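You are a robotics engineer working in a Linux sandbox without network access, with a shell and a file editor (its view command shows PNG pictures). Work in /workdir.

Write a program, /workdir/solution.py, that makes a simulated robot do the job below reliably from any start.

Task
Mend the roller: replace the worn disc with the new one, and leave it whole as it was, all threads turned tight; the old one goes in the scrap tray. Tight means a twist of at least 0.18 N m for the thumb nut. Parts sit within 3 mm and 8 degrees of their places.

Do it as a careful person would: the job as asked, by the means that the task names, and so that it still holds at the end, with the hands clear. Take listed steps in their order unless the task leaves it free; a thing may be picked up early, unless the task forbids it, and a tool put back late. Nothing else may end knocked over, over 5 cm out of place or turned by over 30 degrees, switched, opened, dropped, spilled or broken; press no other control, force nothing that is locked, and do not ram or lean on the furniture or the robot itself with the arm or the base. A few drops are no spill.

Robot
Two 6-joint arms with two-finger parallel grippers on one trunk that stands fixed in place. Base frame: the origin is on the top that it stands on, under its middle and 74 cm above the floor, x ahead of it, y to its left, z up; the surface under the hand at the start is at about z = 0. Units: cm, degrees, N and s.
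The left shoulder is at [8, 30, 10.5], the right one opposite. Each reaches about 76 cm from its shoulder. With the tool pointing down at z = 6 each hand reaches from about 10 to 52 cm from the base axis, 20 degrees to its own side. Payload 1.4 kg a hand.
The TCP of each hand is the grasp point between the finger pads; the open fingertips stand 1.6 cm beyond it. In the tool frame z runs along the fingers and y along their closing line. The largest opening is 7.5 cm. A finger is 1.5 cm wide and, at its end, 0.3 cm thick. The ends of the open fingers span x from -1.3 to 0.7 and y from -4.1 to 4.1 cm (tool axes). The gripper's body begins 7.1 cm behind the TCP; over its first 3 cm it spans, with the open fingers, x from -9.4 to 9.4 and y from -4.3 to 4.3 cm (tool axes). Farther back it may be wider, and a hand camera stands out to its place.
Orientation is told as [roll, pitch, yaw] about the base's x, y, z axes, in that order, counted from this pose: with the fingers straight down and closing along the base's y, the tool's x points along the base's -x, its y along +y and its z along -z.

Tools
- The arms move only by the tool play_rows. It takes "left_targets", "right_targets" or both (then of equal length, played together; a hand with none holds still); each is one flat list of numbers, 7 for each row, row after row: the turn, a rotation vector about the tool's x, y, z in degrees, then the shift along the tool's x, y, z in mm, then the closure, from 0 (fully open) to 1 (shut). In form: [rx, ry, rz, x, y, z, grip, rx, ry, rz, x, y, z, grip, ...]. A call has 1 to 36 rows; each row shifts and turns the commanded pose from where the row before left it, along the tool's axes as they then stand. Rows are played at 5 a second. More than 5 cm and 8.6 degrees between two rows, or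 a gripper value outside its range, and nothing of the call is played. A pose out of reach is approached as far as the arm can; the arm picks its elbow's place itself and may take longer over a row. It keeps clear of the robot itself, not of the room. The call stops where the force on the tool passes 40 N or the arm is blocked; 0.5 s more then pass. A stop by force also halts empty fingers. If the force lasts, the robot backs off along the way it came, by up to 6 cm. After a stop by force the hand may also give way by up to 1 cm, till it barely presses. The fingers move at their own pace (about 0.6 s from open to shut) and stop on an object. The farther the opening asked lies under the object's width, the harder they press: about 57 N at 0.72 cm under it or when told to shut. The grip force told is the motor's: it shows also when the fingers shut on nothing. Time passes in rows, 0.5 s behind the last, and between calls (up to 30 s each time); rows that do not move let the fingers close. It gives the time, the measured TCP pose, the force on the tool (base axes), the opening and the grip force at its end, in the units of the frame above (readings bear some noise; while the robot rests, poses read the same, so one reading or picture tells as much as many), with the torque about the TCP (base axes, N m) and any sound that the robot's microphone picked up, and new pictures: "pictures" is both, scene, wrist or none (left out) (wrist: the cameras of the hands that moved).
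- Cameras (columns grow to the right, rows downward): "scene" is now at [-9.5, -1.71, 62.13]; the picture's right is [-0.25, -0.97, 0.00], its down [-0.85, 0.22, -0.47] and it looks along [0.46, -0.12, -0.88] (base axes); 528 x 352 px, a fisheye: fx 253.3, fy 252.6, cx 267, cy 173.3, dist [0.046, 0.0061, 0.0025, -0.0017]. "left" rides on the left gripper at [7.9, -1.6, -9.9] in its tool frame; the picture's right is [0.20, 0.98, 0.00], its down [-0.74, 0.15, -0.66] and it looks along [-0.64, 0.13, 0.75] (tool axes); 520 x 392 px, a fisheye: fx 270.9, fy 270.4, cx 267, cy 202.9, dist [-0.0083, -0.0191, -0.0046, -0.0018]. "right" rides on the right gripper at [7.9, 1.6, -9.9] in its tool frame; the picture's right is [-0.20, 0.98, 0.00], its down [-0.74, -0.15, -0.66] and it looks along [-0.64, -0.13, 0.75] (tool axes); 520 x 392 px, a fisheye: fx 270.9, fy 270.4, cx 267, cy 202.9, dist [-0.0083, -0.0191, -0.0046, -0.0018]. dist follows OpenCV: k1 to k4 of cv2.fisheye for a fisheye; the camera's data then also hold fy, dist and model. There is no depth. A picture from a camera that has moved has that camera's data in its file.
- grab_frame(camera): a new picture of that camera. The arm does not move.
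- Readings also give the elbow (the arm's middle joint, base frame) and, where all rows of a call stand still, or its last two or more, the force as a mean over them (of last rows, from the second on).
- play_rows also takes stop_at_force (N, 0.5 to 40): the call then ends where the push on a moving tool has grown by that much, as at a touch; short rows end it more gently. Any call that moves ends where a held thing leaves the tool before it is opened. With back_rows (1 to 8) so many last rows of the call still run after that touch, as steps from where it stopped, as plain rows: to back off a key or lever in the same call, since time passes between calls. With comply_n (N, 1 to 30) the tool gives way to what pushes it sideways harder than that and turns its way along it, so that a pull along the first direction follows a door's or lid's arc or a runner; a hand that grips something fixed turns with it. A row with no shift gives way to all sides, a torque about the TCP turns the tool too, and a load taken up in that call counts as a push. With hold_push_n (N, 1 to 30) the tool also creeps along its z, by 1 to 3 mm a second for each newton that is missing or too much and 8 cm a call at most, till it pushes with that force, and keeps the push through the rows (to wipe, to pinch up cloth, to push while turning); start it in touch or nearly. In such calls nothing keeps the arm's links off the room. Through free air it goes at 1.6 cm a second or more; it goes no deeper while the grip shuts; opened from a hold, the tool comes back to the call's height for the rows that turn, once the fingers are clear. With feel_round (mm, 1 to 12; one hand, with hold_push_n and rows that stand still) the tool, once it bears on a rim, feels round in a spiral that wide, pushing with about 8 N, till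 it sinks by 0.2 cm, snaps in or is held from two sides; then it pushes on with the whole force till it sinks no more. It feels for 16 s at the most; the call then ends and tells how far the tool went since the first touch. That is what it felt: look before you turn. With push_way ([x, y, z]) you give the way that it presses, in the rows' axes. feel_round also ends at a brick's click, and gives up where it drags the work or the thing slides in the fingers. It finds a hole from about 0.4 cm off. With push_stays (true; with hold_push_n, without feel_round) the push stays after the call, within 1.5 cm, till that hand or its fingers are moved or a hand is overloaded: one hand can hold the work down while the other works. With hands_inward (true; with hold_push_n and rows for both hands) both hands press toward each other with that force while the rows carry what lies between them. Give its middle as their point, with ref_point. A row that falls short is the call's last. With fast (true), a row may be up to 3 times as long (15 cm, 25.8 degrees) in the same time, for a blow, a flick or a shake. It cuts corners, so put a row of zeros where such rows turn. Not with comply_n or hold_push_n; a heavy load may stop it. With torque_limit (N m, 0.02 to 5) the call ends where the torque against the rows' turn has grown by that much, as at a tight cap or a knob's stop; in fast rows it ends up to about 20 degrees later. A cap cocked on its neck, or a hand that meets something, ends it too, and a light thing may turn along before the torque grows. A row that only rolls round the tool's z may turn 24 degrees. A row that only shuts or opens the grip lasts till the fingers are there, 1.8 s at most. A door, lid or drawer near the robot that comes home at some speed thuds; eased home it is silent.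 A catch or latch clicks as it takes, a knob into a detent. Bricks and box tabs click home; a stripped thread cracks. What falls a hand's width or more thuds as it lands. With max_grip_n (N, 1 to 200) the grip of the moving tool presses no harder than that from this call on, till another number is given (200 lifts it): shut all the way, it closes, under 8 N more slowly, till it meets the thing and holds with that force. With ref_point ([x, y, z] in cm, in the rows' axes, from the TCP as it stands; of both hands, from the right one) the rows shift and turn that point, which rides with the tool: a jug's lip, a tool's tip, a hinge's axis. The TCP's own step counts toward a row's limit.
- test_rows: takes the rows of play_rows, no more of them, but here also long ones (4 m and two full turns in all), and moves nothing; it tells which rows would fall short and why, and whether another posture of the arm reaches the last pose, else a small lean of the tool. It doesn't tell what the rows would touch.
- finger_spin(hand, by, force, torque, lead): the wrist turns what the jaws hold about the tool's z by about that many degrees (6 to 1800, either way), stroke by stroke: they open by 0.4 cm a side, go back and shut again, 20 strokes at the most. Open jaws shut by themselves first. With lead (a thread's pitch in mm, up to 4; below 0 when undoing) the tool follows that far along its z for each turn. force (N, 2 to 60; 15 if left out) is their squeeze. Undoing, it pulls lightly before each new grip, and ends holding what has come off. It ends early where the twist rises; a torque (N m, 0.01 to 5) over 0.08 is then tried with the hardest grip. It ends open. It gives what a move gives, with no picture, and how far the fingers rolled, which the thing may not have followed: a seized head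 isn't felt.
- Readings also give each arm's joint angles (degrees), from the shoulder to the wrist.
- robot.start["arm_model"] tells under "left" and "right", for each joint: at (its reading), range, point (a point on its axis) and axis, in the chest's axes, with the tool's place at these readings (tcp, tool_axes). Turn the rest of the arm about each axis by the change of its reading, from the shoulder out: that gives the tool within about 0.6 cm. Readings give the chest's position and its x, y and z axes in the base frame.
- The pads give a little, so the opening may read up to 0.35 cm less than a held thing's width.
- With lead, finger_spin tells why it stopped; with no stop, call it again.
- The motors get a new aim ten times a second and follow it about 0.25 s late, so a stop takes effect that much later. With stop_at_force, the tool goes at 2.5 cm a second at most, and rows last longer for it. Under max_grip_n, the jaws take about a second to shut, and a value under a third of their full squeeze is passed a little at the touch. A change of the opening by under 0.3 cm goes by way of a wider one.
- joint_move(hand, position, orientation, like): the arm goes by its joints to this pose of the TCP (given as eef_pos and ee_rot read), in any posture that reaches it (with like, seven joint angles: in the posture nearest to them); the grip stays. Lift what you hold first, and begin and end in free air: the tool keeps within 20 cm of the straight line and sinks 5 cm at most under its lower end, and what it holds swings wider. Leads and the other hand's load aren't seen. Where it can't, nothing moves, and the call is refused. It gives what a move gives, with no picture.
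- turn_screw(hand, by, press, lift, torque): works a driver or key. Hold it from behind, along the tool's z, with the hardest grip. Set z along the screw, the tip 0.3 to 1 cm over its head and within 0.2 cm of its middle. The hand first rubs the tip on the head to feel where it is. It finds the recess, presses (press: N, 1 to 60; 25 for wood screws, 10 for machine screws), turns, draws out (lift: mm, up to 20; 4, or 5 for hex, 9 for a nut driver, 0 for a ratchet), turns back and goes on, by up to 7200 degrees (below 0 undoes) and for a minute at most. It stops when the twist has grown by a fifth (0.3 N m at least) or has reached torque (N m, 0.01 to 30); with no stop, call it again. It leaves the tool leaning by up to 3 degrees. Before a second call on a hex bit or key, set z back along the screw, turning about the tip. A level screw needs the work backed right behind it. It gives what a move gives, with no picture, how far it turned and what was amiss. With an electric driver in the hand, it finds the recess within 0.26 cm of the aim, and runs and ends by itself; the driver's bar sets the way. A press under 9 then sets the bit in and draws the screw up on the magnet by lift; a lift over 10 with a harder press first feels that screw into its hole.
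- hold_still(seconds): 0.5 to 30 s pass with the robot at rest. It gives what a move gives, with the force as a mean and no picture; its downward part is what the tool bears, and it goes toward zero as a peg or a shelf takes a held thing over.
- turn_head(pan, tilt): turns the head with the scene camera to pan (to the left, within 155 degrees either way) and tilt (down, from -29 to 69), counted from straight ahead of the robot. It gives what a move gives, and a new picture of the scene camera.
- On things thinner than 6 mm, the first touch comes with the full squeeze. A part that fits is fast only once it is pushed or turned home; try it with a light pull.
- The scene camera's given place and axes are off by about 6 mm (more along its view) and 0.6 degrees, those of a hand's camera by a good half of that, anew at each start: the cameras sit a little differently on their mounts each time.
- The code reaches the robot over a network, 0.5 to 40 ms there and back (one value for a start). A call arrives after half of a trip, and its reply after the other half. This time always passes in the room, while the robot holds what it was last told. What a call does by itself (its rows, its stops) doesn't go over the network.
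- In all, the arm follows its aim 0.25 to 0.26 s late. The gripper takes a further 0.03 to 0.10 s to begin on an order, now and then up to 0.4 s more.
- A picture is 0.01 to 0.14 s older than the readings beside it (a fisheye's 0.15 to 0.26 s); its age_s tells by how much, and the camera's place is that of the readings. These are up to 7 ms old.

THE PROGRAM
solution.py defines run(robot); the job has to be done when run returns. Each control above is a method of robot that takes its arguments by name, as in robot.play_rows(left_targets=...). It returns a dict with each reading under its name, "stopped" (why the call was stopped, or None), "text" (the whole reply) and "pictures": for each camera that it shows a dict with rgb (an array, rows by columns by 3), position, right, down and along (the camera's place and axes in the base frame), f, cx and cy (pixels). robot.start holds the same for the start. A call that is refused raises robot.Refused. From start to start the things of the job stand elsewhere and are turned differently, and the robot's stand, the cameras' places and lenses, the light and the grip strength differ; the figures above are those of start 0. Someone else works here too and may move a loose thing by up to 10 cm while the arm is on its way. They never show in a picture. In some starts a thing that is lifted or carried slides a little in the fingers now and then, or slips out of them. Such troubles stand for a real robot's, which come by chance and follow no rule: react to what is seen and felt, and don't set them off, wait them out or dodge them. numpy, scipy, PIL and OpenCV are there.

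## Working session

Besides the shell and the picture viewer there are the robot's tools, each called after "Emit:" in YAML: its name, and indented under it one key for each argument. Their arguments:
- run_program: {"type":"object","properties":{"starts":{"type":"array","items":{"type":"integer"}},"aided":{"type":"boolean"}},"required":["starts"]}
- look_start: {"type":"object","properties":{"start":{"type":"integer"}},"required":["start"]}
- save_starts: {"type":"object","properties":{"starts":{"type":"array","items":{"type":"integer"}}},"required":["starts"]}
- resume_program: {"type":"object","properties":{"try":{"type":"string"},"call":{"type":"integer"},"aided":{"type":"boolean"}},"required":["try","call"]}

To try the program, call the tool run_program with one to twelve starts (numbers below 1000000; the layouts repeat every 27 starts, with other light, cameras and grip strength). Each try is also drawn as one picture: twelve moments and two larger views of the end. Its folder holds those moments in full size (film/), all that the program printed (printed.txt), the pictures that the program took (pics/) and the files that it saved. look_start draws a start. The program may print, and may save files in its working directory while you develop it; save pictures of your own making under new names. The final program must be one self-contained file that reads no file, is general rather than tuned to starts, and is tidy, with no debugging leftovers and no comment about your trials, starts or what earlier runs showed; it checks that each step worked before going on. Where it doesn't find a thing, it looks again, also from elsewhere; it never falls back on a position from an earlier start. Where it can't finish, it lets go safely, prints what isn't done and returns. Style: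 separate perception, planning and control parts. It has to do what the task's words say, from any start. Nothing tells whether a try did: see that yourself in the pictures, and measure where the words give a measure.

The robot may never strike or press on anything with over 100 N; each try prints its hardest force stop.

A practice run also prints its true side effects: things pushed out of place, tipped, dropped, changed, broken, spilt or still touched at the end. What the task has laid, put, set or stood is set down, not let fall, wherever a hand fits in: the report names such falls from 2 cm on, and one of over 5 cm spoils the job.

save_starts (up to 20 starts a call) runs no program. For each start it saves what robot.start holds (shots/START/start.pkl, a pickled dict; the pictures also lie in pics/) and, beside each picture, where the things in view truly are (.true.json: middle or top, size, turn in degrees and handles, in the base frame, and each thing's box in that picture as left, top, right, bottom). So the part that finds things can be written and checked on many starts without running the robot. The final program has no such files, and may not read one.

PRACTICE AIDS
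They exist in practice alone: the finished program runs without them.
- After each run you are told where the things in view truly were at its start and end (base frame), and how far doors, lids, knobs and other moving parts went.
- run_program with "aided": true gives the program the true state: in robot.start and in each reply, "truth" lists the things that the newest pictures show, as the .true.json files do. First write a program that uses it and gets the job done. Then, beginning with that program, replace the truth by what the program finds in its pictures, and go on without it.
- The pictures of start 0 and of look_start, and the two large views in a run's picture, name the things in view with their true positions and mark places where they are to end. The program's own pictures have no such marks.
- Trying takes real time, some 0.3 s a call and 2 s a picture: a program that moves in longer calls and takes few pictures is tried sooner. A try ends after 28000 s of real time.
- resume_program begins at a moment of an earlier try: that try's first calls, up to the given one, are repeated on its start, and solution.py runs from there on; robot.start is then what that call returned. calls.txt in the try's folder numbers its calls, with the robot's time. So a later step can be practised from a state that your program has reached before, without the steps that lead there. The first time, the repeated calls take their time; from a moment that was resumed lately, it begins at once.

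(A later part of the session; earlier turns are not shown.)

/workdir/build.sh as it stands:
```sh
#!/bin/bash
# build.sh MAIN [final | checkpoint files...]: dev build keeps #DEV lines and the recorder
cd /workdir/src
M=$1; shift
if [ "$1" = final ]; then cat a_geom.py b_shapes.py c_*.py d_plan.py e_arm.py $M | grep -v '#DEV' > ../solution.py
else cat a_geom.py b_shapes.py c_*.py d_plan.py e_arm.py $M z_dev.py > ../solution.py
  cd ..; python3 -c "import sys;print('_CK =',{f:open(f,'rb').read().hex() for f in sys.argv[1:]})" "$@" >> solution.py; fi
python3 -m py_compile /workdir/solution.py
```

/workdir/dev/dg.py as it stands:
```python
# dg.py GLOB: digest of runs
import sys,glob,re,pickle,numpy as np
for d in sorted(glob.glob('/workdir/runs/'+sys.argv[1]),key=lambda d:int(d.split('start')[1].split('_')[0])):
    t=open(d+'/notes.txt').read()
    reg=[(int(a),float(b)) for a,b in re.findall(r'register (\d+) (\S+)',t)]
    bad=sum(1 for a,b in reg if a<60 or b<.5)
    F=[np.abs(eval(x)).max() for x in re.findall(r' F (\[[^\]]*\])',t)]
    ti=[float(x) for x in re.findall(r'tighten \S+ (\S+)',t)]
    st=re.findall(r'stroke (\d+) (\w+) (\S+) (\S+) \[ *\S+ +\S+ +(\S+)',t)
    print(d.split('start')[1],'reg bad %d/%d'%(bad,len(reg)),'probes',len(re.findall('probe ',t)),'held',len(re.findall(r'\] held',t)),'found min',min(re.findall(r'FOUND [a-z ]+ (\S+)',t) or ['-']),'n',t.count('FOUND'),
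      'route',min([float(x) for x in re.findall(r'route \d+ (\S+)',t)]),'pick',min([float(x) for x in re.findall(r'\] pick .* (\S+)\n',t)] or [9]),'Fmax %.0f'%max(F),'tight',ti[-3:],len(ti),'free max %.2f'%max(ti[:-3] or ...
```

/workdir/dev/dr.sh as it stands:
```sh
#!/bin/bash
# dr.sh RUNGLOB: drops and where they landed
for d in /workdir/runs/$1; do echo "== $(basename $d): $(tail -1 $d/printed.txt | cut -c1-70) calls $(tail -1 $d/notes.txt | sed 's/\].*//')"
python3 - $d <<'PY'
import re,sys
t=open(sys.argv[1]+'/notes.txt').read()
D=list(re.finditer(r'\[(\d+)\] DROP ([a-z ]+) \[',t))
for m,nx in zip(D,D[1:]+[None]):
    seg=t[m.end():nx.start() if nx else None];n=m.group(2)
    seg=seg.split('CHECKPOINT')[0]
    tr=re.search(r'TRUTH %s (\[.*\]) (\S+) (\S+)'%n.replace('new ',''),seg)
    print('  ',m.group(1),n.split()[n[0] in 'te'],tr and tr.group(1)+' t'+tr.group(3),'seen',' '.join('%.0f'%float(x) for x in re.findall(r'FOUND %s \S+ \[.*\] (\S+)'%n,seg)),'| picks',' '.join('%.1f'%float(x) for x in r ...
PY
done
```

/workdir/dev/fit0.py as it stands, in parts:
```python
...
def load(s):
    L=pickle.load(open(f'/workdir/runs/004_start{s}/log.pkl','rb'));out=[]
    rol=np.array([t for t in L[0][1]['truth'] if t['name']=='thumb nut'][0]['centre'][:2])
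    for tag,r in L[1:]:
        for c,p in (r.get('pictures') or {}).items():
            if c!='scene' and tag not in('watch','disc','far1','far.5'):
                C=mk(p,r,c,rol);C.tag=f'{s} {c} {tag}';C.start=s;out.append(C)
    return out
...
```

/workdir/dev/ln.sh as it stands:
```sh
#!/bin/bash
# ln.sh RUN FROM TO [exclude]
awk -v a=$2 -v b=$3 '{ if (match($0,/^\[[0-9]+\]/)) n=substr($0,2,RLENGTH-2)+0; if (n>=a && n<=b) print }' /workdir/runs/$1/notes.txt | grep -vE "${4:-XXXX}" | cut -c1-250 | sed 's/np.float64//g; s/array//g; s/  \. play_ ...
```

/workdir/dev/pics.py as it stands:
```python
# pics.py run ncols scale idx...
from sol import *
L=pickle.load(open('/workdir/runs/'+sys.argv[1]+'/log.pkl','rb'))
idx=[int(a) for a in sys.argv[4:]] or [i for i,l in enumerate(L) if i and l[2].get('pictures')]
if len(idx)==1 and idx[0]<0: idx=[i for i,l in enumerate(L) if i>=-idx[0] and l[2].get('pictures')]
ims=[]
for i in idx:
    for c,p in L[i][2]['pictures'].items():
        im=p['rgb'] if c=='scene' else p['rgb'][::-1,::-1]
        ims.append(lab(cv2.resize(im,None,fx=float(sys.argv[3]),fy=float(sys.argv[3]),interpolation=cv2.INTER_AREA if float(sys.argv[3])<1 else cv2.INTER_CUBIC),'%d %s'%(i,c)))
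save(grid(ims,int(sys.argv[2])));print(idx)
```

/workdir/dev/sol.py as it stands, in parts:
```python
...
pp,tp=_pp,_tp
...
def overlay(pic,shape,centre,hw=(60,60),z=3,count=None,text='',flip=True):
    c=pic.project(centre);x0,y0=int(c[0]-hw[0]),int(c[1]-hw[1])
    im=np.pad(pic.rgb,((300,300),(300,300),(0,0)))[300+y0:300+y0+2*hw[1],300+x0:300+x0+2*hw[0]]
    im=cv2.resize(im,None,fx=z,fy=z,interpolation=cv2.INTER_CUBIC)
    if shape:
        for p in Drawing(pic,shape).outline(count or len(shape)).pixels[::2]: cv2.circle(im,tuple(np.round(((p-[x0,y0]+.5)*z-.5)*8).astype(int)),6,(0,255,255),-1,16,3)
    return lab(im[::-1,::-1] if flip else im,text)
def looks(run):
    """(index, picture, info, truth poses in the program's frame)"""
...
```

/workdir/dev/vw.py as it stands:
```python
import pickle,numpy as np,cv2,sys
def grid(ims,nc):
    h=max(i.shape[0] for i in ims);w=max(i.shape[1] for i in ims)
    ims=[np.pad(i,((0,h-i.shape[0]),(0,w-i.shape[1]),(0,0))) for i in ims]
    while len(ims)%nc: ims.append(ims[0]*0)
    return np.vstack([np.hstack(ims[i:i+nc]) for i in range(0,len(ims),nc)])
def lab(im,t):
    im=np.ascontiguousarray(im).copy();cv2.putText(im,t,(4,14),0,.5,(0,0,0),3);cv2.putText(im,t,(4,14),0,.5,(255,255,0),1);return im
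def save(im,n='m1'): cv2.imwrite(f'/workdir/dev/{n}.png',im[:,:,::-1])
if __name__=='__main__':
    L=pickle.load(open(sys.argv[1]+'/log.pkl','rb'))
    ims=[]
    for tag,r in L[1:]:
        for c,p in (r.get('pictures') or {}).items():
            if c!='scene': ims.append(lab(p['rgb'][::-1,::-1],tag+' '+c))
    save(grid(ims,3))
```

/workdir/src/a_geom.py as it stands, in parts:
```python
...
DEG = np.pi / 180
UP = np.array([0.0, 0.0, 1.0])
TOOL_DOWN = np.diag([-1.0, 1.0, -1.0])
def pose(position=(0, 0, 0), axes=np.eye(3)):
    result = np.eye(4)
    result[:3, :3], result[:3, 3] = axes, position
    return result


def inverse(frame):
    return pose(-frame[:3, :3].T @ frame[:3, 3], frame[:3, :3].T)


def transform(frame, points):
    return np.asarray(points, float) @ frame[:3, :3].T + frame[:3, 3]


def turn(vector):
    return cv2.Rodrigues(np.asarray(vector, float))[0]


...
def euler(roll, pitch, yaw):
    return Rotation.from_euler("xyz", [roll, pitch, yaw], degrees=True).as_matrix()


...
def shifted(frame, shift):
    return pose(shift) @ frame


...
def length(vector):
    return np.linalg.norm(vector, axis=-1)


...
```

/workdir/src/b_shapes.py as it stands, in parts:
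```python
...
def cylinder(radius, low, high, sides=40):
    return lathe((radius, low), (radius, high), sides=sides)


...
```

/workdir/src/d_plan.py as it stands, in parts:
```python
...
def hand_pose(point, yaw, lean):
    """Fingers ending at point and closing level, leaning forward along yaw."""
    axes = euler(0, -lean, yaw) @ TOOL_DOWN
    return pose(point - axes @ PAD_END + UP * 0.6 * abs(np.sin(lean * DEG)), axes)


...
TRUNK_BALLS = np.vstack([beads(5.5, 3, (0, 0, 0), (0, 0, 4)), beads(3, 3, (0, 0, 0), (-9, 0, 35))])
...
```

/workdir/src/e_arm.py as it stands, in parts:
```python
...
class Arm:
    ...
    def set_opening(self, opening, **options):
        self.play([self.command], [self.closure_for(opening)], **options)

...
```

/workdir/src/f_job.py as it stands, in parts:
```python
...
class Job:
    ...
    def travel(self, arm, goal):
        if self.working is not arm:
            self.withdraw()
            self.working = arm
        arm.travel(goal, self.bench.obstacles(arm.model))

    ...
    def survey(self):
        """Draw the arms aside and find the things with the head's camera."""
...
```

Emit:
run_program:
  starts: [1,3,5,7,20,24,47,13]
  aided: true

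```text
start 1: the program ran to its end; ended at 247 s after 154 calls; force stops 0; side effects: none; picture: runs/016_start1/film.png
truly, at the start (base frame, cm): disc middle [26.0, 8.0, 6.0], turned -90.0 degrees; nylon spacer middle [26.0, 8.0, 7.4], turned -90.0 degrees; disc middle [26.0, 8.0, 8.8], turned -90.0 degrees; nylon spacer middle [26.0, 8.0, 10.2], turned -90.0 degrees; disc middle [18.9, -4.1, 1.0], turned 155.0 degrees; end flange middle [26.0, 8.0, 13.1], turned -90.0 degrees; thumb nut middle [26.0, 8.0, 14.5], turned -90.0 degrees; worn disc middle [26.0, 8.0, 11.6], turned -90.0 degrees; roll scrap top [25.6, 27.2, 0.4], turned -73.0 degrees; scrap tray middle [25.6, 27.2, 1.8], turned -73.0 degrees; roller leaflet middle [47.7, 8.6, 13.3], turned -86.0 degrees
truly, at the end (base frame, cm): disc middle [26.0, 8.0, 6.0], turned -90.0 degrees; disc middle [26.0, 8.0, 8.8], turned -90.0 degrees; disc middle [18.9, -4.1, 1.0], turned 155.0 degrees; end flange middle [26.0, 8.0, 13.1], turned -90.0 degrees; thumb nut middle [26.5, 7.0, 15.1], turned -135.0 degrees; worn disc middle [26.0, 8.0, 11.6], turned -90.0 degrees; roll scrap top [25.6, 27.2, 0.4], turned -73.0 degrees; scrap tray middle [25.6, 27.2, 1.8], turned -73.0 degrees; roller leaflet middle [47.7, 8.6, 13.3], turned -86.0 degrees
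the thumb nut slipped out of the fingers
Stopped: the thumb nut was not found within reach. Not done: take off the thumb nut; take off the end flange; scrap the worn disc; fit the new disc; fit the end flange; fit and tighten the thumb nut; move the hands clear

start 3: the program ran to its end; ended at 297 s after 198 calls; force stops 0; side effects: roll disc worn on the floor; roll disc worn was dropped, not set down; picture: runs/016_start3/film.png
truly, at the start (base frame, cm): disc middle [26.0, -12.0, 6.0], turned -90.0 degrees; nylon spacer middle [26.0, -12.0, 7.4], turned -90.0 degrees; disc middle [26.0, -12.0, 8.8], turned -90.0 degrees; nylon spacer middle [26.0, -12.0, 10.2], turned -90.0 degrees; disc middle [21.0, -36.0, 1.0], turned -34.0 degrees; end flange middle [26.0, -12.0, 13.1], turned -90.0 degrees; thumb nut middle [26.0, -12.0, 14.5], turned -90.0 degrees; worn disc middle [26.0, -12.0, 11.6], turned -90.0 degrees; roll scrap top [14.4, 2.0, 0.4], turned -85.0 degrees; roller leaflet middle [44.6, -20.3, 13.3], turned -91.0 degrees; scrap tray middle [14.4, 2.0, 1.8], turned -85.0 degrees
truly, at the end (base frame, cm): disc middle [26.0, -12.0, 6.0], turned -90.0 degrees; disc middle [26.0, -12.0, 8.8], turned -90.0 degrees; nylon spacer middle [26.0, -12.0, 10.2], turned -90.0 degrees; disc middle [21.0, -36.0, 1.0], turned -34.0 degrees; end flange middle [29.7, 7.8, 0.5], turned -74.0 degrees; thumb nut middle [27.8, -26.2, 0.9], turned -143.0 degrees; roll scrap top [14.4, 2.0, 0.4], turned -85.0 degrees; roller leaflet middle [44.6, -20.3, 13.3], turned -91.0 degrees; rose boutonniere middle [21.1, 83.0, 1.3], turned -10.0 degrees; scrap tray middle [14.4, 2.0, 1.8], turned -85.0 degrees
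the thumb nut slipped out of the fingers
the worn disc slipped out of the fingers
Stopped: the worn disc was not found within reach. Not done: scrap the worn disc; fit the new disc; fit the end flange; fit and tighten the thumb nut; move the hands clear

start 5: the program ran to its end; ended at 599 s after 432 calls; force stops 0; side effects: none; picture: runs/016_start5/film.png
truly, at the start (base frame, cm): disc middle [21.0, -2.0, 6.0], turned -90.0 degrees; disc middle [21.0, -2.0, 8.8], turned -90.0 degrees; disc middle [23.7, -17.7, 1.0], turned 155.0 degrees; end flange middle [21.0, -2.0, 13.1], turned -90.0 degrees; thumb nut middle [21.0, -2.0, 14.5], turned -90.0 degrees; worn disc middle [21.0, -2.0, 11.6], turned -90.0 degrees; roll scrap top [17.0, 12.1, 0.4], turned -69.0 degrees; roller leaflet middle [42.7, -3.2, 13.3], turned -88.0 degrees; scrap tray middle [17.0, 12.1, 1.8], turned -69.0 degrees
truly, at the end (base frame, cm): disc middle [21.0, -2.0, 6.0], turned -90.0 degrees; nylon spacer middle [21.0, -2.0, 7.4], turned -90.0 degrees; disc middle [21.0, -2.0, 8.8], turned -90.0 degrees; nylon spacer middle [21.0, -2.0, 10.2], turned -90.0 degrees; disc middle [21.0, -2.0, 11.6], turned -150.0 degrees; end flange middle [21.1, -2.0, 13.1], turned -76.0 degrees; thumb nut middle [21.0, -2.0, 14.5], turned 170.0 degrees; worn disc middle [17.1, 12.0, 1.4], turned -28.0 degrees; roll scrap top [17.0, 12.1, 0.4], turned -69.0 degrees; scrap tray middle [17.0, 12.1, 1.8], turned -69.0 degrees; roller leaflet middle [42.7, -3.2, 13.3], turned -88.0 degrees
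the end flange slipped out of the fingers
the worn disc slipped out of the fingers
the thumb nut slipped out of the fingers
The roller is mended, its nut is tight, and the worn disc is in the scrap tray.

start 7: the program ran to its end; ended at 658 s after 463 calls; force stops 0; side effects: none; picture: runs/016_start7/film.png
truly, at the start (base frame, cm): disc middle [26.0, -7.0, 6.0], turned -90.0 degrees; disc middle [26.0, -7.0, 8.8], turned -90.0 degrees; disc middle [25.2, -19.1, 1.0], turned -52.0 degrees; end flange middle [26.0, -7.0, 13.1], turned -90.0 degrees; thumb nut middle [26.0, -7.0, 14.5], turned -90.0 degrees; worn disc middle [26.0, -7.0, 11.6], turned -90.0 degrees; roll scrap top [19.1, 7.0, 0.4], turned -58.0 degrees; roller leaflet middle [47.6, -13.7, 13.3], turned -83.0 degrees; scrap tray middle [19.1, 7.0, 1.8], turned -58.0 degrees
truly, at the end (base frame, cm): disc middle [26.0, -7.0, 6.0], turned -90.0 degrees; disc middle [26.0, -7.0, 8.8], turned -86.0 degrees; nylon spacer middle [26.0, -7.0, 10.2], turned -87.0 degrees; disc middle [26.0, -7.0, 11.6], turned -30.0 degrees; end flange middle [26.1, -7.0, 13.1], turned 4.0 degrees; thumb nut middle [26.0, -7.0, 14.5], turned 169.0 degrees; worn disc middle [18.9, 7.2, 1.4], turned -79.0 degrees; roll scrap top [19.1, 7.0, 0.4], turned -58.0 degrees; roller leaflet middle [47.6, -13.7, 13.3], turned -83.0 degrees; scrap tray middle [19.1, 7.0, 1.8], turned -58.0 degrees
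the thumb nut slipped out of the fingers
the end flange slipped out of the fingers
the new disc slipped out of the fingers
the end flange slipped out of the fingers
The roller is mended, its nut is tight, and the worn disc is in the scrap tray.

start 20: the program ran to its end; ended at 784 s after 560 calls; force stops 0; side effects: roll disc worn was dropped, not set down; picture: runs/016_start20/film.png
truly, at the start (base frame, cm): disc middle [26.0, -12.0, 6.0], turned -90.0 degrees; nylon spacer middle [26.0, -12.0, 7.4], turned -90.0 degrees; disc middle [26.0, -12.0, 8.8], turned -90.0 degrees; nylon spacer middle [26.0, -12.0, 10.2], turned -90.0 degrees; disc middle [25.8, -39.2, 1.0], turned 61.0 degrees; end flange middle [26.0, -12.0, 13.1], turned -90.0 degrees; thumb nut middle [26.0, -12.0, 14.5], turned -90.0 degrees; worn disc middle [26.0, -12.0, 11.6], turned -90.0 degrees; roll scrap top [18.4, 6.2, 0.4], turned -119.0 degrees; roller leaflet middle [48.2, -12.0, 13.3], turned -92.0 degrees; scrap tray middle [18.4, 6.2, 1.8], turned -119.0 degrees
truly, at the end (base frame, cm): disc middle [26.0, -12.0, 6.0], turned -90.0 degrees; disc middle [26.0, -12.0, 8.8], turned -90.0 degrees; nylon spacer middle [26.0, -12.0, 10.2], turned -90.0 degrees; disc middle [26.0, -12.0, 11.6], turned 91.0 degrees; end flange middle [26.1, -12.0, 13.1], turned -99.0 degrees; thumb nut middle [26.0, -12.0, 14.5], turned -165.0 degrees; worn disc middle [18.7, 6.4, 1.4], turned 22.0 degrees; roll scrap top [18.6, 6.3, 0.4], turned -120.0 degrees; roller leaflet middle [48.2, -12.0, 13.3], turned -91.0 degrees; scrap tray middle [18.6, 6.3, 1.8], turned -120.0 degrees
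the thumb nut slipped out of the fingers
the worn disc slipped out of the fingers
the new disc slipped out of the fingers
the end flange slipped out of the fingers
the thumb nut slipped out of the fingers
The roller is mended, its nut is tight, and the worn disc is in the scrap tray.

start 24: the program ran to its end; ended at 555 s after 408 calls; force stops 0; side effects: none; picture: runs/016_start24/film.png
truly, at the start (base frame, cm): disc middle [26.0, 8.0, 6.0], turned -90.0 degrees; disc middle [26.0, 8.0, 8.8], turned -90.0 degrees; disc middle [34.8, -2.0, 1.0], turned 70.0 degrees; end flange middle [26.0, 8.0, 13.1], turned -90.0 degrees; thumb nut middle [26.0, 8.0, 14.5], turned -90.0 degrees; worn disc middle [26.0, 8.0, 11.6], turned -90.0 degrees; roll scrap top [25.9, 30.5, 0.4], turned -125.0 degrees; scrap tray middle [25.9, 30.5, 1.8], turned -125.0 degrees; roller leaflet middle [51.5, 5.6, 13.3], turned -92.0 degrees
truly, at the end (base frame, cm): disc middle [26.0, 8.0, 6.0], turned -90.0 degrees; disc middle [26.0, 8.0, 8.8], turned -90.0 degrees; disc middle [26.0, 8.0, 11.6], turned 30.0 degrees; end flange middle [26.0, 7.9, 13.1], turned -156.0 degrees; thumb nut middle [26.0, 8.1, 14.5], turned 77.0 degrees; worn disc middle [25.6, 30.8, 1.4], turned -83.0 degrees; roll scrap top [25.9, 30.4, 0.4], turned -125.0 degrees; scrap tray middle [25.9, 30.4, 1.8], turned -125.0 degrees
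the thumb nut slipped out of the fingers
the end flange slipped out of the fingers
the worn disc slipped out of the fingers
the end flange slipped out of the fingers
the thumb nut slipped out of the fingers
the fingers did not find the thumb nut on the stud
Stopped: the thumb nut was not found within reach. Not done: fit and tighten the thumb nut; move the hands clear

start 47: the program ran to its end; ended at 646 s after 459 calls; force stops 0; side effects: none; picture: runs/016_start47/film.png
truly, at the start (base frame, cm): disc middle [26.0, -12.0, 6.0], turned -90.0 degrees; nylon spacer middle [26.0, -12.0, 7.4], turned -90.0 degrees; disc middle [26.0, -12.0, 8.8], turned -90.0 degrees; nylon spacer middle [26.0, -12.0, 10.2], turned -90.0 degrees; disc middle [25.8, -39.2, 1.0], turned 61.0 degrees; end flange middle [26.0, -12.0, 13.1], turned -90.0 degrees; thumb nut middle [26.0, -12.0, 14.5], turned -90.0 degrees; worn disc middle [26.0, -12.0, 11.6], turned -90.0 degrees; roll scrap top [18.4, 6.2, 0.4], turned -119.0 degrees; roller leaflet middle [48.2, -12.0, 13.3], turned -92.0 degrees; scrap tray middle [18.4, 6.2, 1.8], turned -119.0 degrees
truly, at the end (base frame, cm): disc middle [26.0, -12.0, 6.0], turned -90.0 degrees; nylon spacer middle [26.0, -12.0, 7.4], turned -90.0 degrees; disc middle [26.0, -12.0, 8.8], turned -90.0 degrees; nylon spacer middle [26.0, -12.0, 10.2], turned -90.0 degrees; disc middle [26.0, -12.0, 11.6], turned 150.0 degrees; end flange middle [26.0, -12.0, 13.1], turned -58.0 degrees; thumb nut middle [26.0, -12.0, 14.5], turned -176.0 degrees; worn disc middle [18.1, 6.8, 1.4], turned 160.0 degrees; roll scrap top [18.5, 6.1, 0.4], turned -119.0 degrees; scrap tray middle [18.5, 6.1, 1.8], turned -119.0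 degrees; roller leaflet middle [48.2, -12.0, 13.3], turned -92.0 degrees
the worn disc slipped out of the fingers
the new disc slipped out of the fingers
the end flange slipped out of the fingers
the thumb nut slipped out of the fingers
The roller is mended, its nut is tight, and the worn disc is in the scrap tray.

start 13: the program ran to its end; ended at 646 s after 460 calls; force stops 0; side effects: none; picture: runs/016_start13/film.png
truly, at the start (base frame, cm): disc middle [31.0, -7.0, 6.0], turned -90.0 degrees; disc middle [31.0, -7.0, 8.8], turned -90.0 degrees; disc middle [29.2, 4.7, 1.0], turned 160.0 degrees; end flange middle [31.0, -7.0, 13.1], turned -90.0 degrees; thumb nut middle [31.0, -7.0, 14.5], turned -90.0 degrees; worn disc middle [31.0, -7.0, 11.6], turned -90.0 degrees; roll scrap top [35.9, 19.6, 0.4], turned -52.0 degrees; scrap tray middle [35.9, 19.6, 1.8], turned -52.0 degrees; roller leaflet middle [53.6, -14.8, 13.3], turned -89.0 degrees
truly, at the end (base frame, cm): disc middle [31.0, -7.0, 6.0], turned -90.0 degrees; nylon spacer middle [31.0, -7.0, 7.4], turned -90.0 degrees; disc middle [31.0, -7.0, 8.8], turned -90.0 degrees; nylon spacer middle [31.0, -7.0, 10.2], turned -90.0 degrees; disc middle [31.0, -7.0, 11.6], turned 90.0 degrees; end flange middle [31.0, -7.0, 13.1], turned -2.0 degrees; thumb nut middle [31.0, -7.0, 14.5], turned -165.0 degrees; worn disc middle [35.8, 19.9, 1.4], turned -27.0 degrees; roll scrap top [35.9, 19.6, 0.4], turned -52.0 degrees; scrap tray middle [35.9, 19.6, 1.8], turned -52.0 degrees; roller leaflet middle [53.6, -14.8, 13.3], turned -89.0 degrees
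the end flange slipped out of the fingers
the new disc slipped out of the fingers
the end flange slipped out of the fingers
the thumb nut slipped out of the fingers
The roller is mended, its nut is tight, and the worn disc is in the scrap tray.
```

```bash
cd /workdir/dev; ./dr.sh '016_*'; python3 dg.py '016_*' | cut -c1-220; grep -E "CHECK|stroke|rise |probe|held|TRUTH thumb|DROP|FOUND|\] fit thumb.* 1[345]\.[0-9]+ " ../runs/016_start24/notes.txt | sed -n '/CHECKPOINT 6/,$p' | cut -c1-170 | sed 's/  */ /g' | head -50;  grep -E "CHECK|DROP|TRUTH (disc|worn)" ../runs/016_start7/notes.txt | cut -c1-170 | sed 's/  */ /g' | head -24
```

```text
== 016_start1: Stopped: the thumb nut was not found within reach. Not done: take off  calls [154
   98 nut [26.5, 7.0, 15.1] t54 seen  | picks 3.0 -3.4 2.8
== 016_start13: The roller is mended, its nut is tight, and the worn disc is in the sc calls [460
   117 flange [29.7, -20.7, 0.5] t0 seen 0 0 0 | picks 3.6
   180 new [31.2, 7.9, 1.0] t0 seen 0 0 0 | picks 2.2
   248 flange [38.7, -41.6, 0.5] t0 seen 0 0 1 | picks 3.2
   305 nut [17.5, -8.3, 0.9] t0 seen 0 0 0 | picks 3.4
== 016_start20: The roller is mended, its nut is tight, and the worn disc is in the sc calls [560
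   99 nut [29.3, -27.1, 0.9] t0 seen 0 0 1 | picks 3.4
   160 worn [18.8, 8.3, 1.4] t0 seen 0 0 0 0 | picks 0.7
   207 new [12.8, -22.4, 2.8] t90 seen 90 90 90 90 90 90 90 0 0 0 1 1 1 | picks -0.2 -0.4 1.4 3.7 2.1 2.8
   327 flange [33.6, -33.7, 0.5] t0 seen 0 0 0 | picks 2.2
   385 nut [30.2, -49.9, 0.9] t0 seen 180 0 180 0 0 0 0 | picks 8.0 3.1 7.8 3.1 7.8
== 016_start24: Stopped: the thumb nut was not found within reach. Not done: fit and t calls [408
   101 nut [15.8, -2.4, 0.9] t0 seen 0 0 0 | picks 4.3
   143 flange [9.7, 12.8, 0.5] t0 seen 0 0 0 | picks 2.1
   180 worn [31.9, 21.9, 1.0] t0 seen 0 0 0 0 | picks 1.6
   266 flange [11.7, 8.8, 0.5] t0 seen 0 0 1 | picks 3.0
   324 nut [10.5, -5.3, 0.9] t180 seen 0 0 0 | picks 2.2
== 016_start3: Stopped: the worn disc was not found within reach. Not done: scrap the calls [198
   101 nut [27.6, 2.4, 0.9] t0 seen 0 0 0 | picks 3.4
   156 worn [35.2, 248.0, -71.2] t90 seen  | picks 
== 016_start47: The roller is mended, its nut is tight, and the worn disc is in the sc calls [459
   133 worn [27.8, -1.4, 1.0] t180 seen 0 0 0 0 | picks 1.3
   177 new [27.4, -36.4, 1.0] t0 seen 0 1 1 | picks 2.0
   240 flange [11.4, -8.4, 0.5] t0 seen 0 0 0 | picks 2.9
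   300 nut [29.3, -23.2, 0.9] t0 seen 0 0 0 | picks 2.0
== 016_start5: The roller is mended, its nut is tight, and the worn disc is in the sc calls [432
   115 flange [30.4, -29.4, 0.5] t0 seen 0 2 2 | picks 2.4
   156 worn [17.0, 12.0, 8.6] t0 seen 0 | picks 
   269 nut [12.4, -11.1, 0.9] t0 seen 0 0 0 | picks 2.3
== 016_start7: The roller is mended, its nut is tight, and the worn disc is in the sc calls [463
   100 nut [10.9, -6.9, 0.9] t0 seen 0 0 0 | picks 3.7
   138 flange [27.9, -29.0, 0.5] t0 seen 0 0 0 | picks 3.4
   201 new [25.8, -19.0, 1.0] t0 seen 0 0 0 | picks 2.4
   264 flange [29.5, -14.0, 0.5] t0 seen 0 0 0 | picks 1.1
1 reg bad 4/28 probes 0 held 0 found min - n 0 route 0.3 pick -3.4 Fmax 7 tight [] 0 free max 0.00 [] zmin [] stops 1 set()
3 reg bad 3/36 probes 0 held 0 found min 0.95 n 3 route 0.15 pick 3.35 Fmax 9 tight [] 0 free max 0.00 [] zmin [] stops 0 {'thud'}
5 reg bad 7/50 probes 3 held 3 found min 0.50 n 16 route 0.02 pick 2.17 Fmax 9 tight [-0.01, 0.44, 0.74] 42 free max 0.08 ('16', '-53.41') zmin 13.5 stops 0 {'thud'}
7 reg bad 3/60 probes 3 held 3 found min 0.65 n 22 route 0.02 pick 1.14 Fmax 8 tight [0.3, 0.44, 0.65] 45 free max 0.10 ('16', '-62.85') zmin 13.55 stops 0 {'thud'}
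13 reg bad 5/60 probes 3 held 3 found min 0.74 n 22 route 0.02 pick 2.17 Fmax 8 tight [0.04, 0.01, 0.56] 40 free max 0.09 ('16', '-48.66') zmin 13.6 stops 0 {'thud'}
20 reg bad 30/82 probes 3 held 3 found min 0.74 n 39 route 0.0 pick -0.37 Fmax 8 tight [0.04, 0.33, 0.74] 38 free max 0.07 ('16', '-41.36') zmin 13.44 stops 0 {'thud'}
24 reg bad 6/77 probes 3 held 3 found min 0.61 n 25 route 0.11 pick 1.57 Fmax 9 tight [] 0 free max 0.00 ('0', '-67.71') zmin 13.93 stops 0 {'thud'}
47 reg bad 7/60 probes 3 held 3 found min 0.69 n 22 route 0.12 pick 1.28 Fmax 10 tight [0.01, 0.26, 0.7] 41 free max 0.07 ('16', '-50.49') zmin 13.44 stops 0 {'thud'}
[313] CHECKPOINT 6 call 313
[316] FOUND thumb nut 0.96 [16.25 -1.9 0.76] 0.20 176.17
[318] FOUND thumb nut 0.99 [16.27 -1.91 0.81] 0.34 141.01
[320] FOUND thumb nut 0.91 [16.26 -1.87 0.85] 0.48 119.93
[324] DROP thumb nut [24.09 5.76 20.27]
[330] TRUTH thumb nut [10.5, -5.3, 0.9] 71.00 180
[330] fit thumb nut 0 0.00 0.02 [26.22 7.4 13.6 -0. -0. -0.7 ] [0. 0. 0.] 
[330] fit thumb nut 1 0.01 0.02 [26.23 7.4 14.24 -0. -0. -0.7 ] [ 0.01 -0. 0.26] 
[330] fit thumb nut 3 0.04 0.03 [26.22 7.4 14.34 -0. -0. -0.7 ] [-0. -0. -0.01] 
[332] fit thumb nut 1 0.01 0.06 [26.22 7.4 13.59 0. 0. -0.7 ] [-0. -0. -0.01] 
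[332] fit thumb nut 3 0.04 0.06 [26.23 7.39 14.29 0.01 -0. -0.7 ] [ 0. -0.01 0.31] 
[332] fit thumb nut 2 0.03 0.06 [26.22 7.4 14.33 0.01 -0. -0.7 ] [-0. -0. -0.02] 
[334] fit thumb nut 0 0.00 0.03 [26.22 7.4 13.6 -0. -0. -0.7 ] [0. 0. 0.] 
[334] fit thumb nut 0 0.00 0.02 [26.22 7.4 13.97 -0. -0. -0.7 ] [0. 0. 0.] 
[334] fit thumb nut 0 0.00 0.01 [26.22 7.4 14.35 -0. -0. -0.7 ] [0. 0. 0.] 
[339] FOUND thumb nut 0.83 [10.44 -5.98 0.64] 0.07 0.50
[341] FOUND thumb nut 0.95 [10.41 -5.94 0.72] 0.33 29.39
[343] fit thumb nut 31 0.26 0.78 [ 11.59 -5.33 1.6 14.58 89.98 128.1 ] [ 0.57 -0.09 -0.12] 
[343] FOUND thumb nut 0.61 [10.43 -5.91 0.77] 0.40 24.58
[351] TRUTH thumb nut [26.0, 8.0, 17.8] 146.00 179
[351] held [26.23 7.44 16.38 -0.26 -0.02 74.69] off axis [ 0.01 0.04 16.38]
[360] probe (0, 0, 0) 14.60
[363] stroke 0 True -67.71 14.33 [26.21 7.55 13.93 -0.18 -0.53 6.96]
[366] TRUTH thumb nut [26.0, 8.0, 14.5] 78.00 180
[372] TRUTH thumb nut [26.0, 8.1, 14.5] 77.00 180
[372] fit thumb nut 12 0.15 0.72 [26.23 7.4 14.3 -0.05 -0.02 -0.7 ] [0.01 0.01 0.32] 
[372] fit thumb nut 19 0.26 0.70 [26.25 7.44 14.32 -0.07 0.05 -0.7 ] [ 0.02 0.04 -0.02] 
[374] fit thumb nut 65 0.81 1.00 [26.23 7.48 13.01 -0.31 0.06 -0.7 ] [ 0.01 0.08 -0.59] 
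[374] fit thumb nut 17 0.21 0.70 [26.23 7.44 14.38 -0.11 0.02 -0.7 ] [0.01 0.04 0.41] 
[374] fit thumb nut 16 0.23 0.69 [26.22 7.44 14.4 -0.08 0.01 -0.7 ] [0. 0.04 0.05] 
[376] fit thumb nut 10 0.12 1.00 [26.22 7.41 13.71 -0.01 -0.01 -0.7 ] [ 0. 0.01 -0.26] 
[376] fit thumb nut 8 0.11 0.74 [26.21 7.39 14.22 -0. -0.01 -0.7 ] [-0.01 -0. -0.13] 
[5] TRUTH disc [25.2, -19.1, 1.0] -52.00 0
[5] TRUTH worn disc [26.0, -7.0, 11.6] -90.00 0
[26] CHECKPOINT 1 call 26
[100] DROP thumb nut [11.7 -7.6 12.38]
[131] CHECKPOINT 2 call 131
[138] DROP end flange [ 28.1 -28.66 15.01]
[171] CHECKPOINT 3 call 171
[180] TRUTH worn disc [18.9, 7.3, 8.1] -79.00 0
[189] TRUTH worn disc [18.9, 7.2, 1.4] -79.00 0
[189] CHECKPOINT 4 call 189
[201] DROP new disc [ 26.23 -12.82 20.16]
[207] TRUTH disc [25.8, -19.0, 1.0] -47.00 0
[228] TRUTH disc [26.0, -7.0, 8.8] -86.00 0
[228] TRUTH disc [26.0, -7.0, 17.6] -30.00 0
[254] TRUTH disc [26.0, -7.0, 8.8] -86.00 0
[254] TRUTH disc [26.0, -7.0, 11.6] -30.00 0
[254] CHECKPOINT 5 call 254
[257] TRUTH disc [26.0, -7.0, 8.8] -86.00 0
[257] TRUTH disc [26.0, -7.0, 11.6] -30.00 0
[259] TRUTH disc [26.0, -7.0, 8.8] -86.00 0
[259] TRUTH disc [26.0, -7.0, 11.6] -30.00 0
[261] TRUTH disc [26.0, -7.0, 8.8] -86.00 0
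[261] TRUTH disc [26.0, -7.0, 11.6] -30.00 0
[264] DROP end flange [ 27.33 -10.55 17.96]
```

```bash
cd /workdir/dev; python3 - <<'E'
from sol import *
ims=[]
def crop(p,c,t,hw=55,z=2,gam=0.6):
    q=copy(p);q.rgb=(255*(p.rgb/255.)**gam).astype(np.uint8)
    return overlay(q,None,c,(hw,hw),z,text=t)
for run,ii,name in (('016_start1',(104,106,108),None),('013_start7',(146,148,150),None),('016_start24',(339,341,343),'thumb nut'),('016_start24',(316,318,320),'thumb nut'),('016_start20',range(398,420),'thumb nut')):
    for i,p,c,T in looks(run):
        if i in ii and (not name or name in T):
            ims.append(crop(p,T[name][:3,3]+UP if name else c['stand'][:3,3]+14*UP,'%s %d'%(run[-2:],i)))
save(grid(ims,6))
E
```

```text
(no output)
```

View /workdir/dev/m1.png

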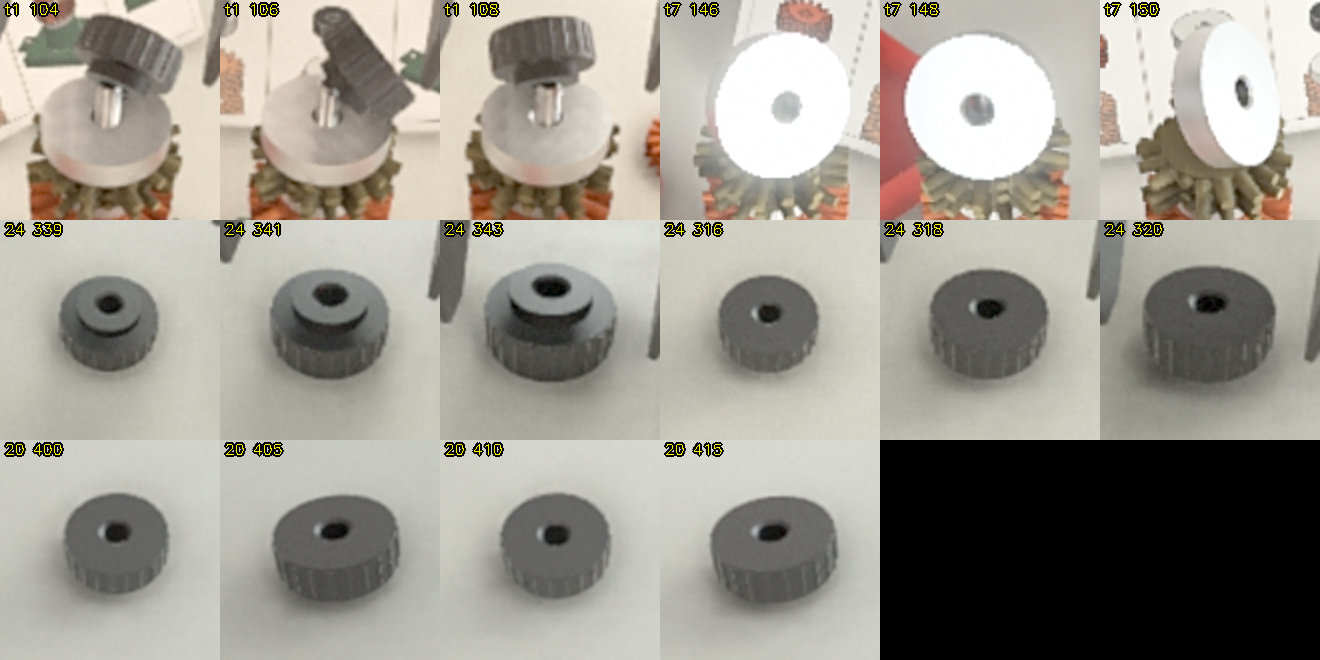

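```bash
cd /workdir/dev; python3 - <<'E'
import pickle
L=pickle.load(open('/workdir/runs/016_start7/log.pkl','rb'))
for i in range(172,230):
    r=L[i][2]
    if r.get('pictures'): print(i,[(t['name'][:5],t['centre'][2],t['yaw']) for t in r['truth'] if t['name'] in('disc','nylon spacer')])
E
./ln.sh 016_start7 200 206 'register|fit '
```

```text
174 [('disc', 6.0, -90.0), ('disc', 8.8, -90.0), ('nylon', 10.2, -90.0), ('disc', 1.0, -52.0)]
180 [('disc', 6.0, -90.0), ('nylon', 7.4, -90.0), ('disc', 8.8, -90.0), ('nylon', 10.2, -90.0), ('disc', 1.0, -52.0)]
189 [('disc', 6.0, -90.0), ('nylon', 7.4, -90.0), ('disc', 8.8, -90.0), ('nylon', 10.2, -90.0), ('disc', 1.0, -52.0)]
192 [('disc', 6.0, -90.0), ('nylon', 7.4, -90.0), ('disc', 8.8, -90.0), ('nylon', 10.2, -90.0), ('disc', 1.0, -52.0)]
194 [('disc', 6.0, -90.0), ('nylon', 7.4, -90.0), ('disc', 8.8, -90.0), ('nylon', 10.2, -90.0), ('disc', 1.0, -52.0)]
196 [('disc', 6.0, -90.0), ('nylon', 7.4, -90.0), ('disc', 8.8, -90.0), ('nylon', 10.2, -90.0), ('disc', 1.0, -52.0)]
207 [('disc', 6.0, -90.0), ('disc', 8.8, -90.0), ('nylon', 10.2, -90.0), ('disc', 1.0, -47.0)]
209 [('disc', 6.0, -90.0), ('disc', 8.8, -90.0), ('nylon', 10.2, -90.0), ('disc', 1.0, -47.0)]
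211 [('disc', 6.0, -90.0), ('disc', 8.8, -90.0), ('nylon', 10.2, -90.0), ('disc', 1.0, -47.0)]
213 [('disc', 6.0, -90.0), ('disc', 8.8, -90.0), ('nylon', 10.2, -90.0), ('disc', 1.0, -47.0)]
216 [('disc', 6.0, -90.0), ('disc', 8.8, -90.0), ('nylon', 10.2, -90.0), ('disc', 1.0, -47.0)]
218 [('disc', 6.0, -90.0), ('disc', 8.8, -90.0), ('nylon', 10.2, -90.0), ('disc', 1.0, -47.0)]
220 [('disc', 6.0, -90.0), ('disc', 8.8, -90.0), ('nylon', 10.2, -90.0), ('disc', 1.0, -47.0)]
228 [('disc', 6.0, -90.0), ('disc', 8.8, -86.0), ('nylon', 10.2, -87.0), ('disc', 17.6, -30.0)]
[200] r t304 [24.84, -19.65, 1.81] [0.8, -12.7, 29.3] F [-0.74, -0.64, 0.22] T [0.01, -0.01, -0.04] w 5.48 53.40
[201] r t306 [24.77, -19.66, 8.47] [0.9, -12.4, 29.3] F [-0.6, -0.1, -0.2] T [0.01, 0.03, 0.0] w 5.48 53.60
[201] route 12 0.30
[201] DROP new disc [ 26.23 -12.82 20.16]
[202] r t309 [26.11, -12.78, 20.13] [0.9, -13.0, 42.4] F [-1.05, -0.98, -1.17] T [-0.01, 0.01, -0.01] w 6.47 0.00 heard: thud
[203] r t310 [26.09, -12.76, 20.13] [0.9, -13.0, 42.4] F [0.27, -0.18, -0.05] T [0.01, 0.02, -0.04] w 0.00 31.20
[204] r t311 [26.09, -12.77, 20.14] [0.9, -13.0, 42.4] F [-0.06, -0.49, -0.26] T [-0.01, -0.04, 0.0] w 7.47 0.10
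[204] route 3 1.50
[205] r t312 [24.62, -9.38, 18.83] [0.8, -16.2, 51.0] F [0.4, -1.3, -1.1] T [-0.02, 0.03, 0.01] w 7.47 0.00
[205] route 2 1.92
[206] r t313 [24.59, -9.4, 18.79] [0.8, -16.1, 51.0] F [0.2, -0.5, -0.9] T [0.0, 0.0, 0.0] w 7.47 0.00
```

```bash
cd /workdir/dev; ./ln.sh 016_start7 213 229 'register|fit |blob'; python3 - <<'E'
from sol import *
L=pickle.load(open('/workdir/runs/016_start7/log.pkl','rb'))
for i in (225,226,227):
    r=L[i-1][2];T=pose(r['right_eef_pos'],euler(*r['right_ee_rot'])@TOOL_DOWN)
    for row in np.reshape(L[i][1]['right_targets'],(-1,7)):
        T=T@pose(row[3:6]/10,turn(row[:3]*DEG));print(i,tp(T))
E
```

```text
[213] . turn_head
[213] pick right ((49.79597382702741), 15) 2.36
[214] r t327 [24.97, -43.4, 15.46] [1.0, -7.8, -32.6] F [0.6, -0.41, 0.54] T [0.03, 0.03, -0.01] w 7.47 0.10
[214] route 14 2.70
[215] r t330 [25.78, -19.52, 8.98] [1.8, -13.7, 52.0] F [0.6, -0.9, 0.4] T [-0.01, 0.01, -0.05] w 7.47 0.10
[216] r t331 [25.77, -19.52, 8.98] [1.7, -13.6, 52.0] F [0.65, 0.16, 0.13] T [-0.01, -0.01, 0.01] w 7.47 0.10
[216] FOUND new disc 0.86 [ 26.24 -18.23 1.05] 0.16 44.26
[217] r t332 [25.69, -19.5, 5.14] [1.5, -13.8, 54.5] F [0.5, -0.5, 0.2] T [-0.04, -0.01, 0.01] w 7.47 0.20
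[218] r t333 [25.61, -19.56, 5.06] [1.5, -13.7, 54.5] F [0.13, 0.07, 0.33] T [0.0, 0.03, -0.02] w 7.47 0.00
[218] FOUND new disc 0.91 [ 26.23 -18.22 1.03] 0.19 38.85
[219] r t334 [25.6, -19.59, 2.4] [1.5, -13.8, 54.6] F [0.5, 0.6, -0.2] T [-0.03, 0.03, -0.03] w 7.47 0.10
[220] r t335 [25.6, -19.6, 2.4] [1.5, -13.8, 54.6] F [-0.04, 0.06, 0.4] T [-0.03, -0.01, -0.03] w 7.47 0.00
[220] FOUND new disc 0.86 [ 26.22 -18.25 1.04] 0.11 113.62
[221] r t336 [25.59, -19.48, 2.18] [2.0, -14.1, 54.2] F [-1.4, -1.8, 1.5] T [0.41, -0.02, 0.01] w 7.47 0.00
[222] r t337 [25.56, -19.44, 2.17] [2.0, -14.1, 54.3] F [-1.4, -1.1, 3.2] T [0.43, -0.07, 0.12] w 7.47 0.10
[223] r t337 [25.59, -19.4, 2.09] [2.1, -14.2, 54.3] F [-2.1, -3.5, 4.5] T [0.78, -0.11, 0.16] w 7.47 0.00
[224] r t339 [25.67, -19.39, 1.99] [1.9, -14.1, 54.0] F [-0.34, -1.21, 5.14] T [0.11, 0.07, 0.07] w 5.44 53.50
[225] r t340 [25.79, -19.35, 8.65] [2.1, -13.8, 53.8] F [0.3, 0.4, -1.0] T [0.0, 0.0, 0.01] w 5.44 53.50
[225] route 11 0.30
[226] r t343 [26.14, -7.73, 18.73] [2.0, -14.2, 71.5] F [0.5, 0.7, 0.4] T [-0.02, 0.04, 0.0] w 5.44 53.50
[227] r t344 [26.11, -7.61, 18.67] [2.0, -14.2, 71.5] F [0.6, 0.7, 0.2] T [-0.02, 0.06, 0.03] w 5.44 53.70
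[228] r t344 [26.14, -7.63, 18.59] [2.1, -14.2, 71.5] F [1.05, 0.08, 0.46] T [-0.01, 0.04, 0.03] w 5.44 54.20
[228] TRUTH disc [26.0, -7.0, 8.8] -86.00 0
[228] TRUTH disc [26.0, -7.0, 17.6] -30.00 0
[228] held [26.71 -6.31 16.65 -0.19 0.18 -1.25] off axis [ 0.02 -0.05 16.65]
[229] r t346 [26.1, -7.54, 17.42] [2.0, -14.3, 71.9] F [0.8, 0.9, 1.5] T [-0.04, 0.02, 0.01] w 5.44 54.30
225 [ 25.7  -19.36   3.48   1.97 -14.27  54.08]
225 [ 25.72 -19.34   4.98   2.04 -14.43  54.16]
225 [ 25.75 -19.31   6.47   2.11 -14.6   54.24]
225 [ 25.78 -19.28   7.96   2.17 -14.76  54.32]
225 [ 25.8  -19.25   9.45   2.24 -14.93  54.4 ]
226 [ 25.85 -19.34   9.52   2.31 -13.47  53.6 ]
226 [ 26.21 -19.16  12.06   2.31 -13.47  53.6 ]
226 [ 26.35 -19.09  14.59   2.31 -13.47  53.6 ]
226 [ 26.27 -19.13  17.08   2.31 -13.46  53.6 ]
226 [ 25.99 -19.28  19.51   2.32 -13.45  53.6 ]
226 [ 26.59 -16.58  19.69   2.29 -13.56  57.96]
226 [ 26.88 -13.7   19.74   2.25 -13.68  62.31]
226 [ 26.81 -10.67  19.67   2.22 -13.81  66.67]
226 [ 26.36  -7.54  19.47   2.19 -13.94  71.03]
226 [ 26.35  -7.55  18.06   2.18 -13.94  71.03]
227 [ 26.17  -7.66  18.59   1.93 -14.2   71.38]
```

```bash
cd /workdir/dev; python3 pics.py 016_start7 2 1.3 218 220; python3 - <<'E'
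from sol import *
C=pickle.load(open('/workdir/runs/016_start7/cams.pkl','rb'));c=C[220]
print(tp(c['tool']),pp(c['stand']))
T=shifted(c['tool'],-0.2*UP)
pts=transform(inverse(T)@c['stand'],cylinder(2.8,9.8,9.8,24)[:24]);print(pts[np.argsort(length(pts))[:9]])
E
```

```text
[218, 220]
[ 26.07 -18.53   2.53  -0.22 -15.07  52.41] [26.7  -6.26  0.    0.    0.   -0.93]
[[ -9.53   5.29  -5.19]
 [ -9.18   5.93  -5.28]
 [-10.02   4.77  -5.05]
 [ -9.01   6.64  -5.33]
 [-10.62   4.39  -4.89]
 [ -9.02   7.37  -5.33]
 [-11.3    4.2   -4.71]
 [ -9.21   8.07  -5.28]
 [-12.01   4.19  -4.52]]
```

View /workdir/dev/m1.png

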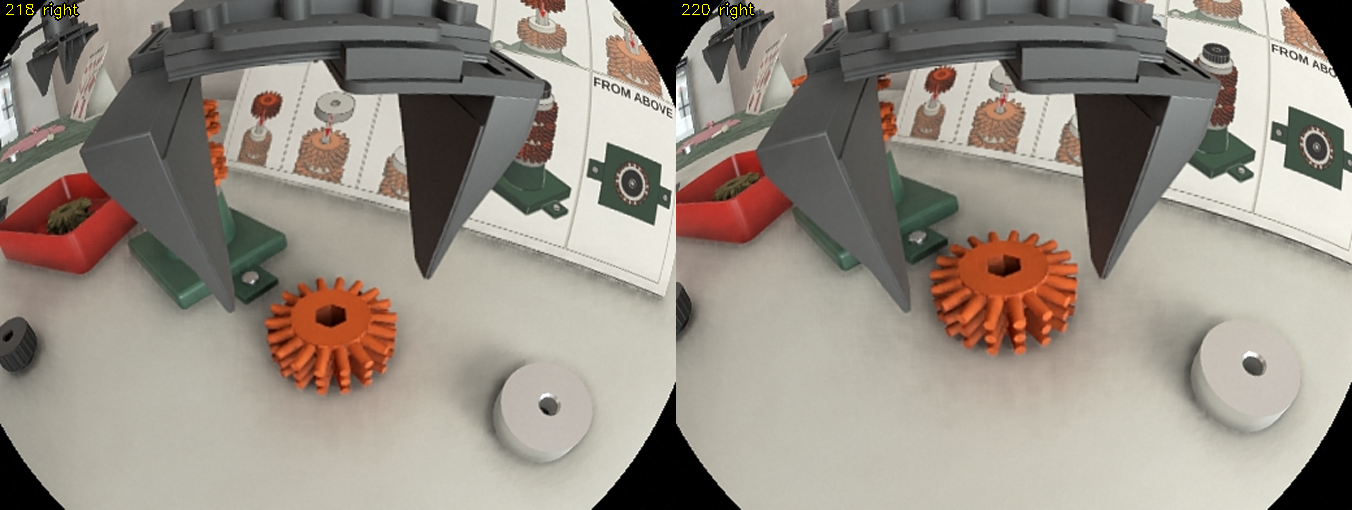

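```bash
cd /workdir; cat > src/x8.py <<'E'

# look at the right gripper with the left camera and the head
def run(robot):
    job=Job(robot);job.survey();L,R=job.arms['left'],job.arms['right']
    L.travel(hand_pose(np.array([14,12,24.]),-90,40),TRUNK_BALLS)
    robot.turn_head(pan=-25,tilt=55)
    for yaw in (90,40,-10,140):
        R.travel(hand_pose(np.array([16,-12,18.]),yaw,15),TRUNK_BALLS)
        for o in (7.5,5.4):
            R.set_opening(o)
            robot.grab_frame(camera='left')
        robot.grab_frame(camera='scene')
E
./build.sh "f_job.py x8.py"
```

```text
(no output)
```

Emit:
run_program:
  starts: [41]
  aided: true

```text
start 41: the program ran to its end; ended at 27 s after 21 calls; force stops 0; side effects: none; picture: runs/017_start41/film.png
truly, at the start (base frame, cm): disc middle [31.0, -2.0, 6.0], turned -90.0 degrees; disc middle [31.0, -2.0, 8.8], turned -90.0 degrees; disc middle [33.2, -17.8, 1.0], turned 25.0 degrees; end flange middle [31.0, -2.0, 13.1], turned -90.0 degrees; thumb nut middle [31.0, -2.0, 14.5], turned -90.0 degrees; worn disc middle [31.0, -2.0, 11.6], turned -90.0 degrees; roll scrap top [37.5, 13.2, 0.4], turned -91.0 degrees; scrap tray middle [37.5, 13.2, 1.8], turned -91.0 degrees; roller leaflet middle [57.0, -6.4, 13.3], turned -91.0 degrees
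truly, at the end (base frame, cm): disc middle [31.0, -2.0, 6.0], turned -90.0 degrees; nylon spacer middle [31.0, -2.0, 7.4], turned -90.0 degrees; disc middle [31.0, -2.0, 8.8], turned -90.0 degrees; nylon spacer middle [31.0, -2.0, 10.2], turned -90.0 degrees; disc middle [33.2, -17.8, 1.0], turned 25.0 degrees; end flange middle [31.0, -2.0, 13.1], turned -90.0 degrees; thumb nut middle [31.0, -2.0, 14.5], turned -90.0 degrees; worn disc middle [31.0, -2.0, 11.6], turned -90.0 degrees; roll scrap top [37.5, 13.2, 0.4], turned -91.0 degrees; scrap tray middle [37.5, 13.2, 1.8], turned -91.0 degrees; roller leaflet middle [57.0, -6.4, 13.3], turned -91.0 degrees
Traceback (most recent call last):
  File "solution.py", line 1809, in run
    try: _run(_Rec(robot))
         ~~~~^^^^^^^^^^^^^
  File "solution.py", line 1749, in run
    R.travel(hand_pose(np.array([16,-12,18.]),yaw,15),TRUNK_BALLS)
    ~~~~~~~~^^^^^^^^^^^^^^^^^^^^^^^^^^^^^^^^^^^^^^^^^^^^^^^^^^^^^^
  File "solution.py", line 1154, in travel
    raise Trouble(f"the {self.side} arm was held up on its way")
<run_path>.Trouble: the right arm was held up on its way
```

```bash
cd /workdir/dev; python3 pics.py 017_start41 3 1 -8
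```

```text
[10, 12, 13, 16, 18, 19]
```

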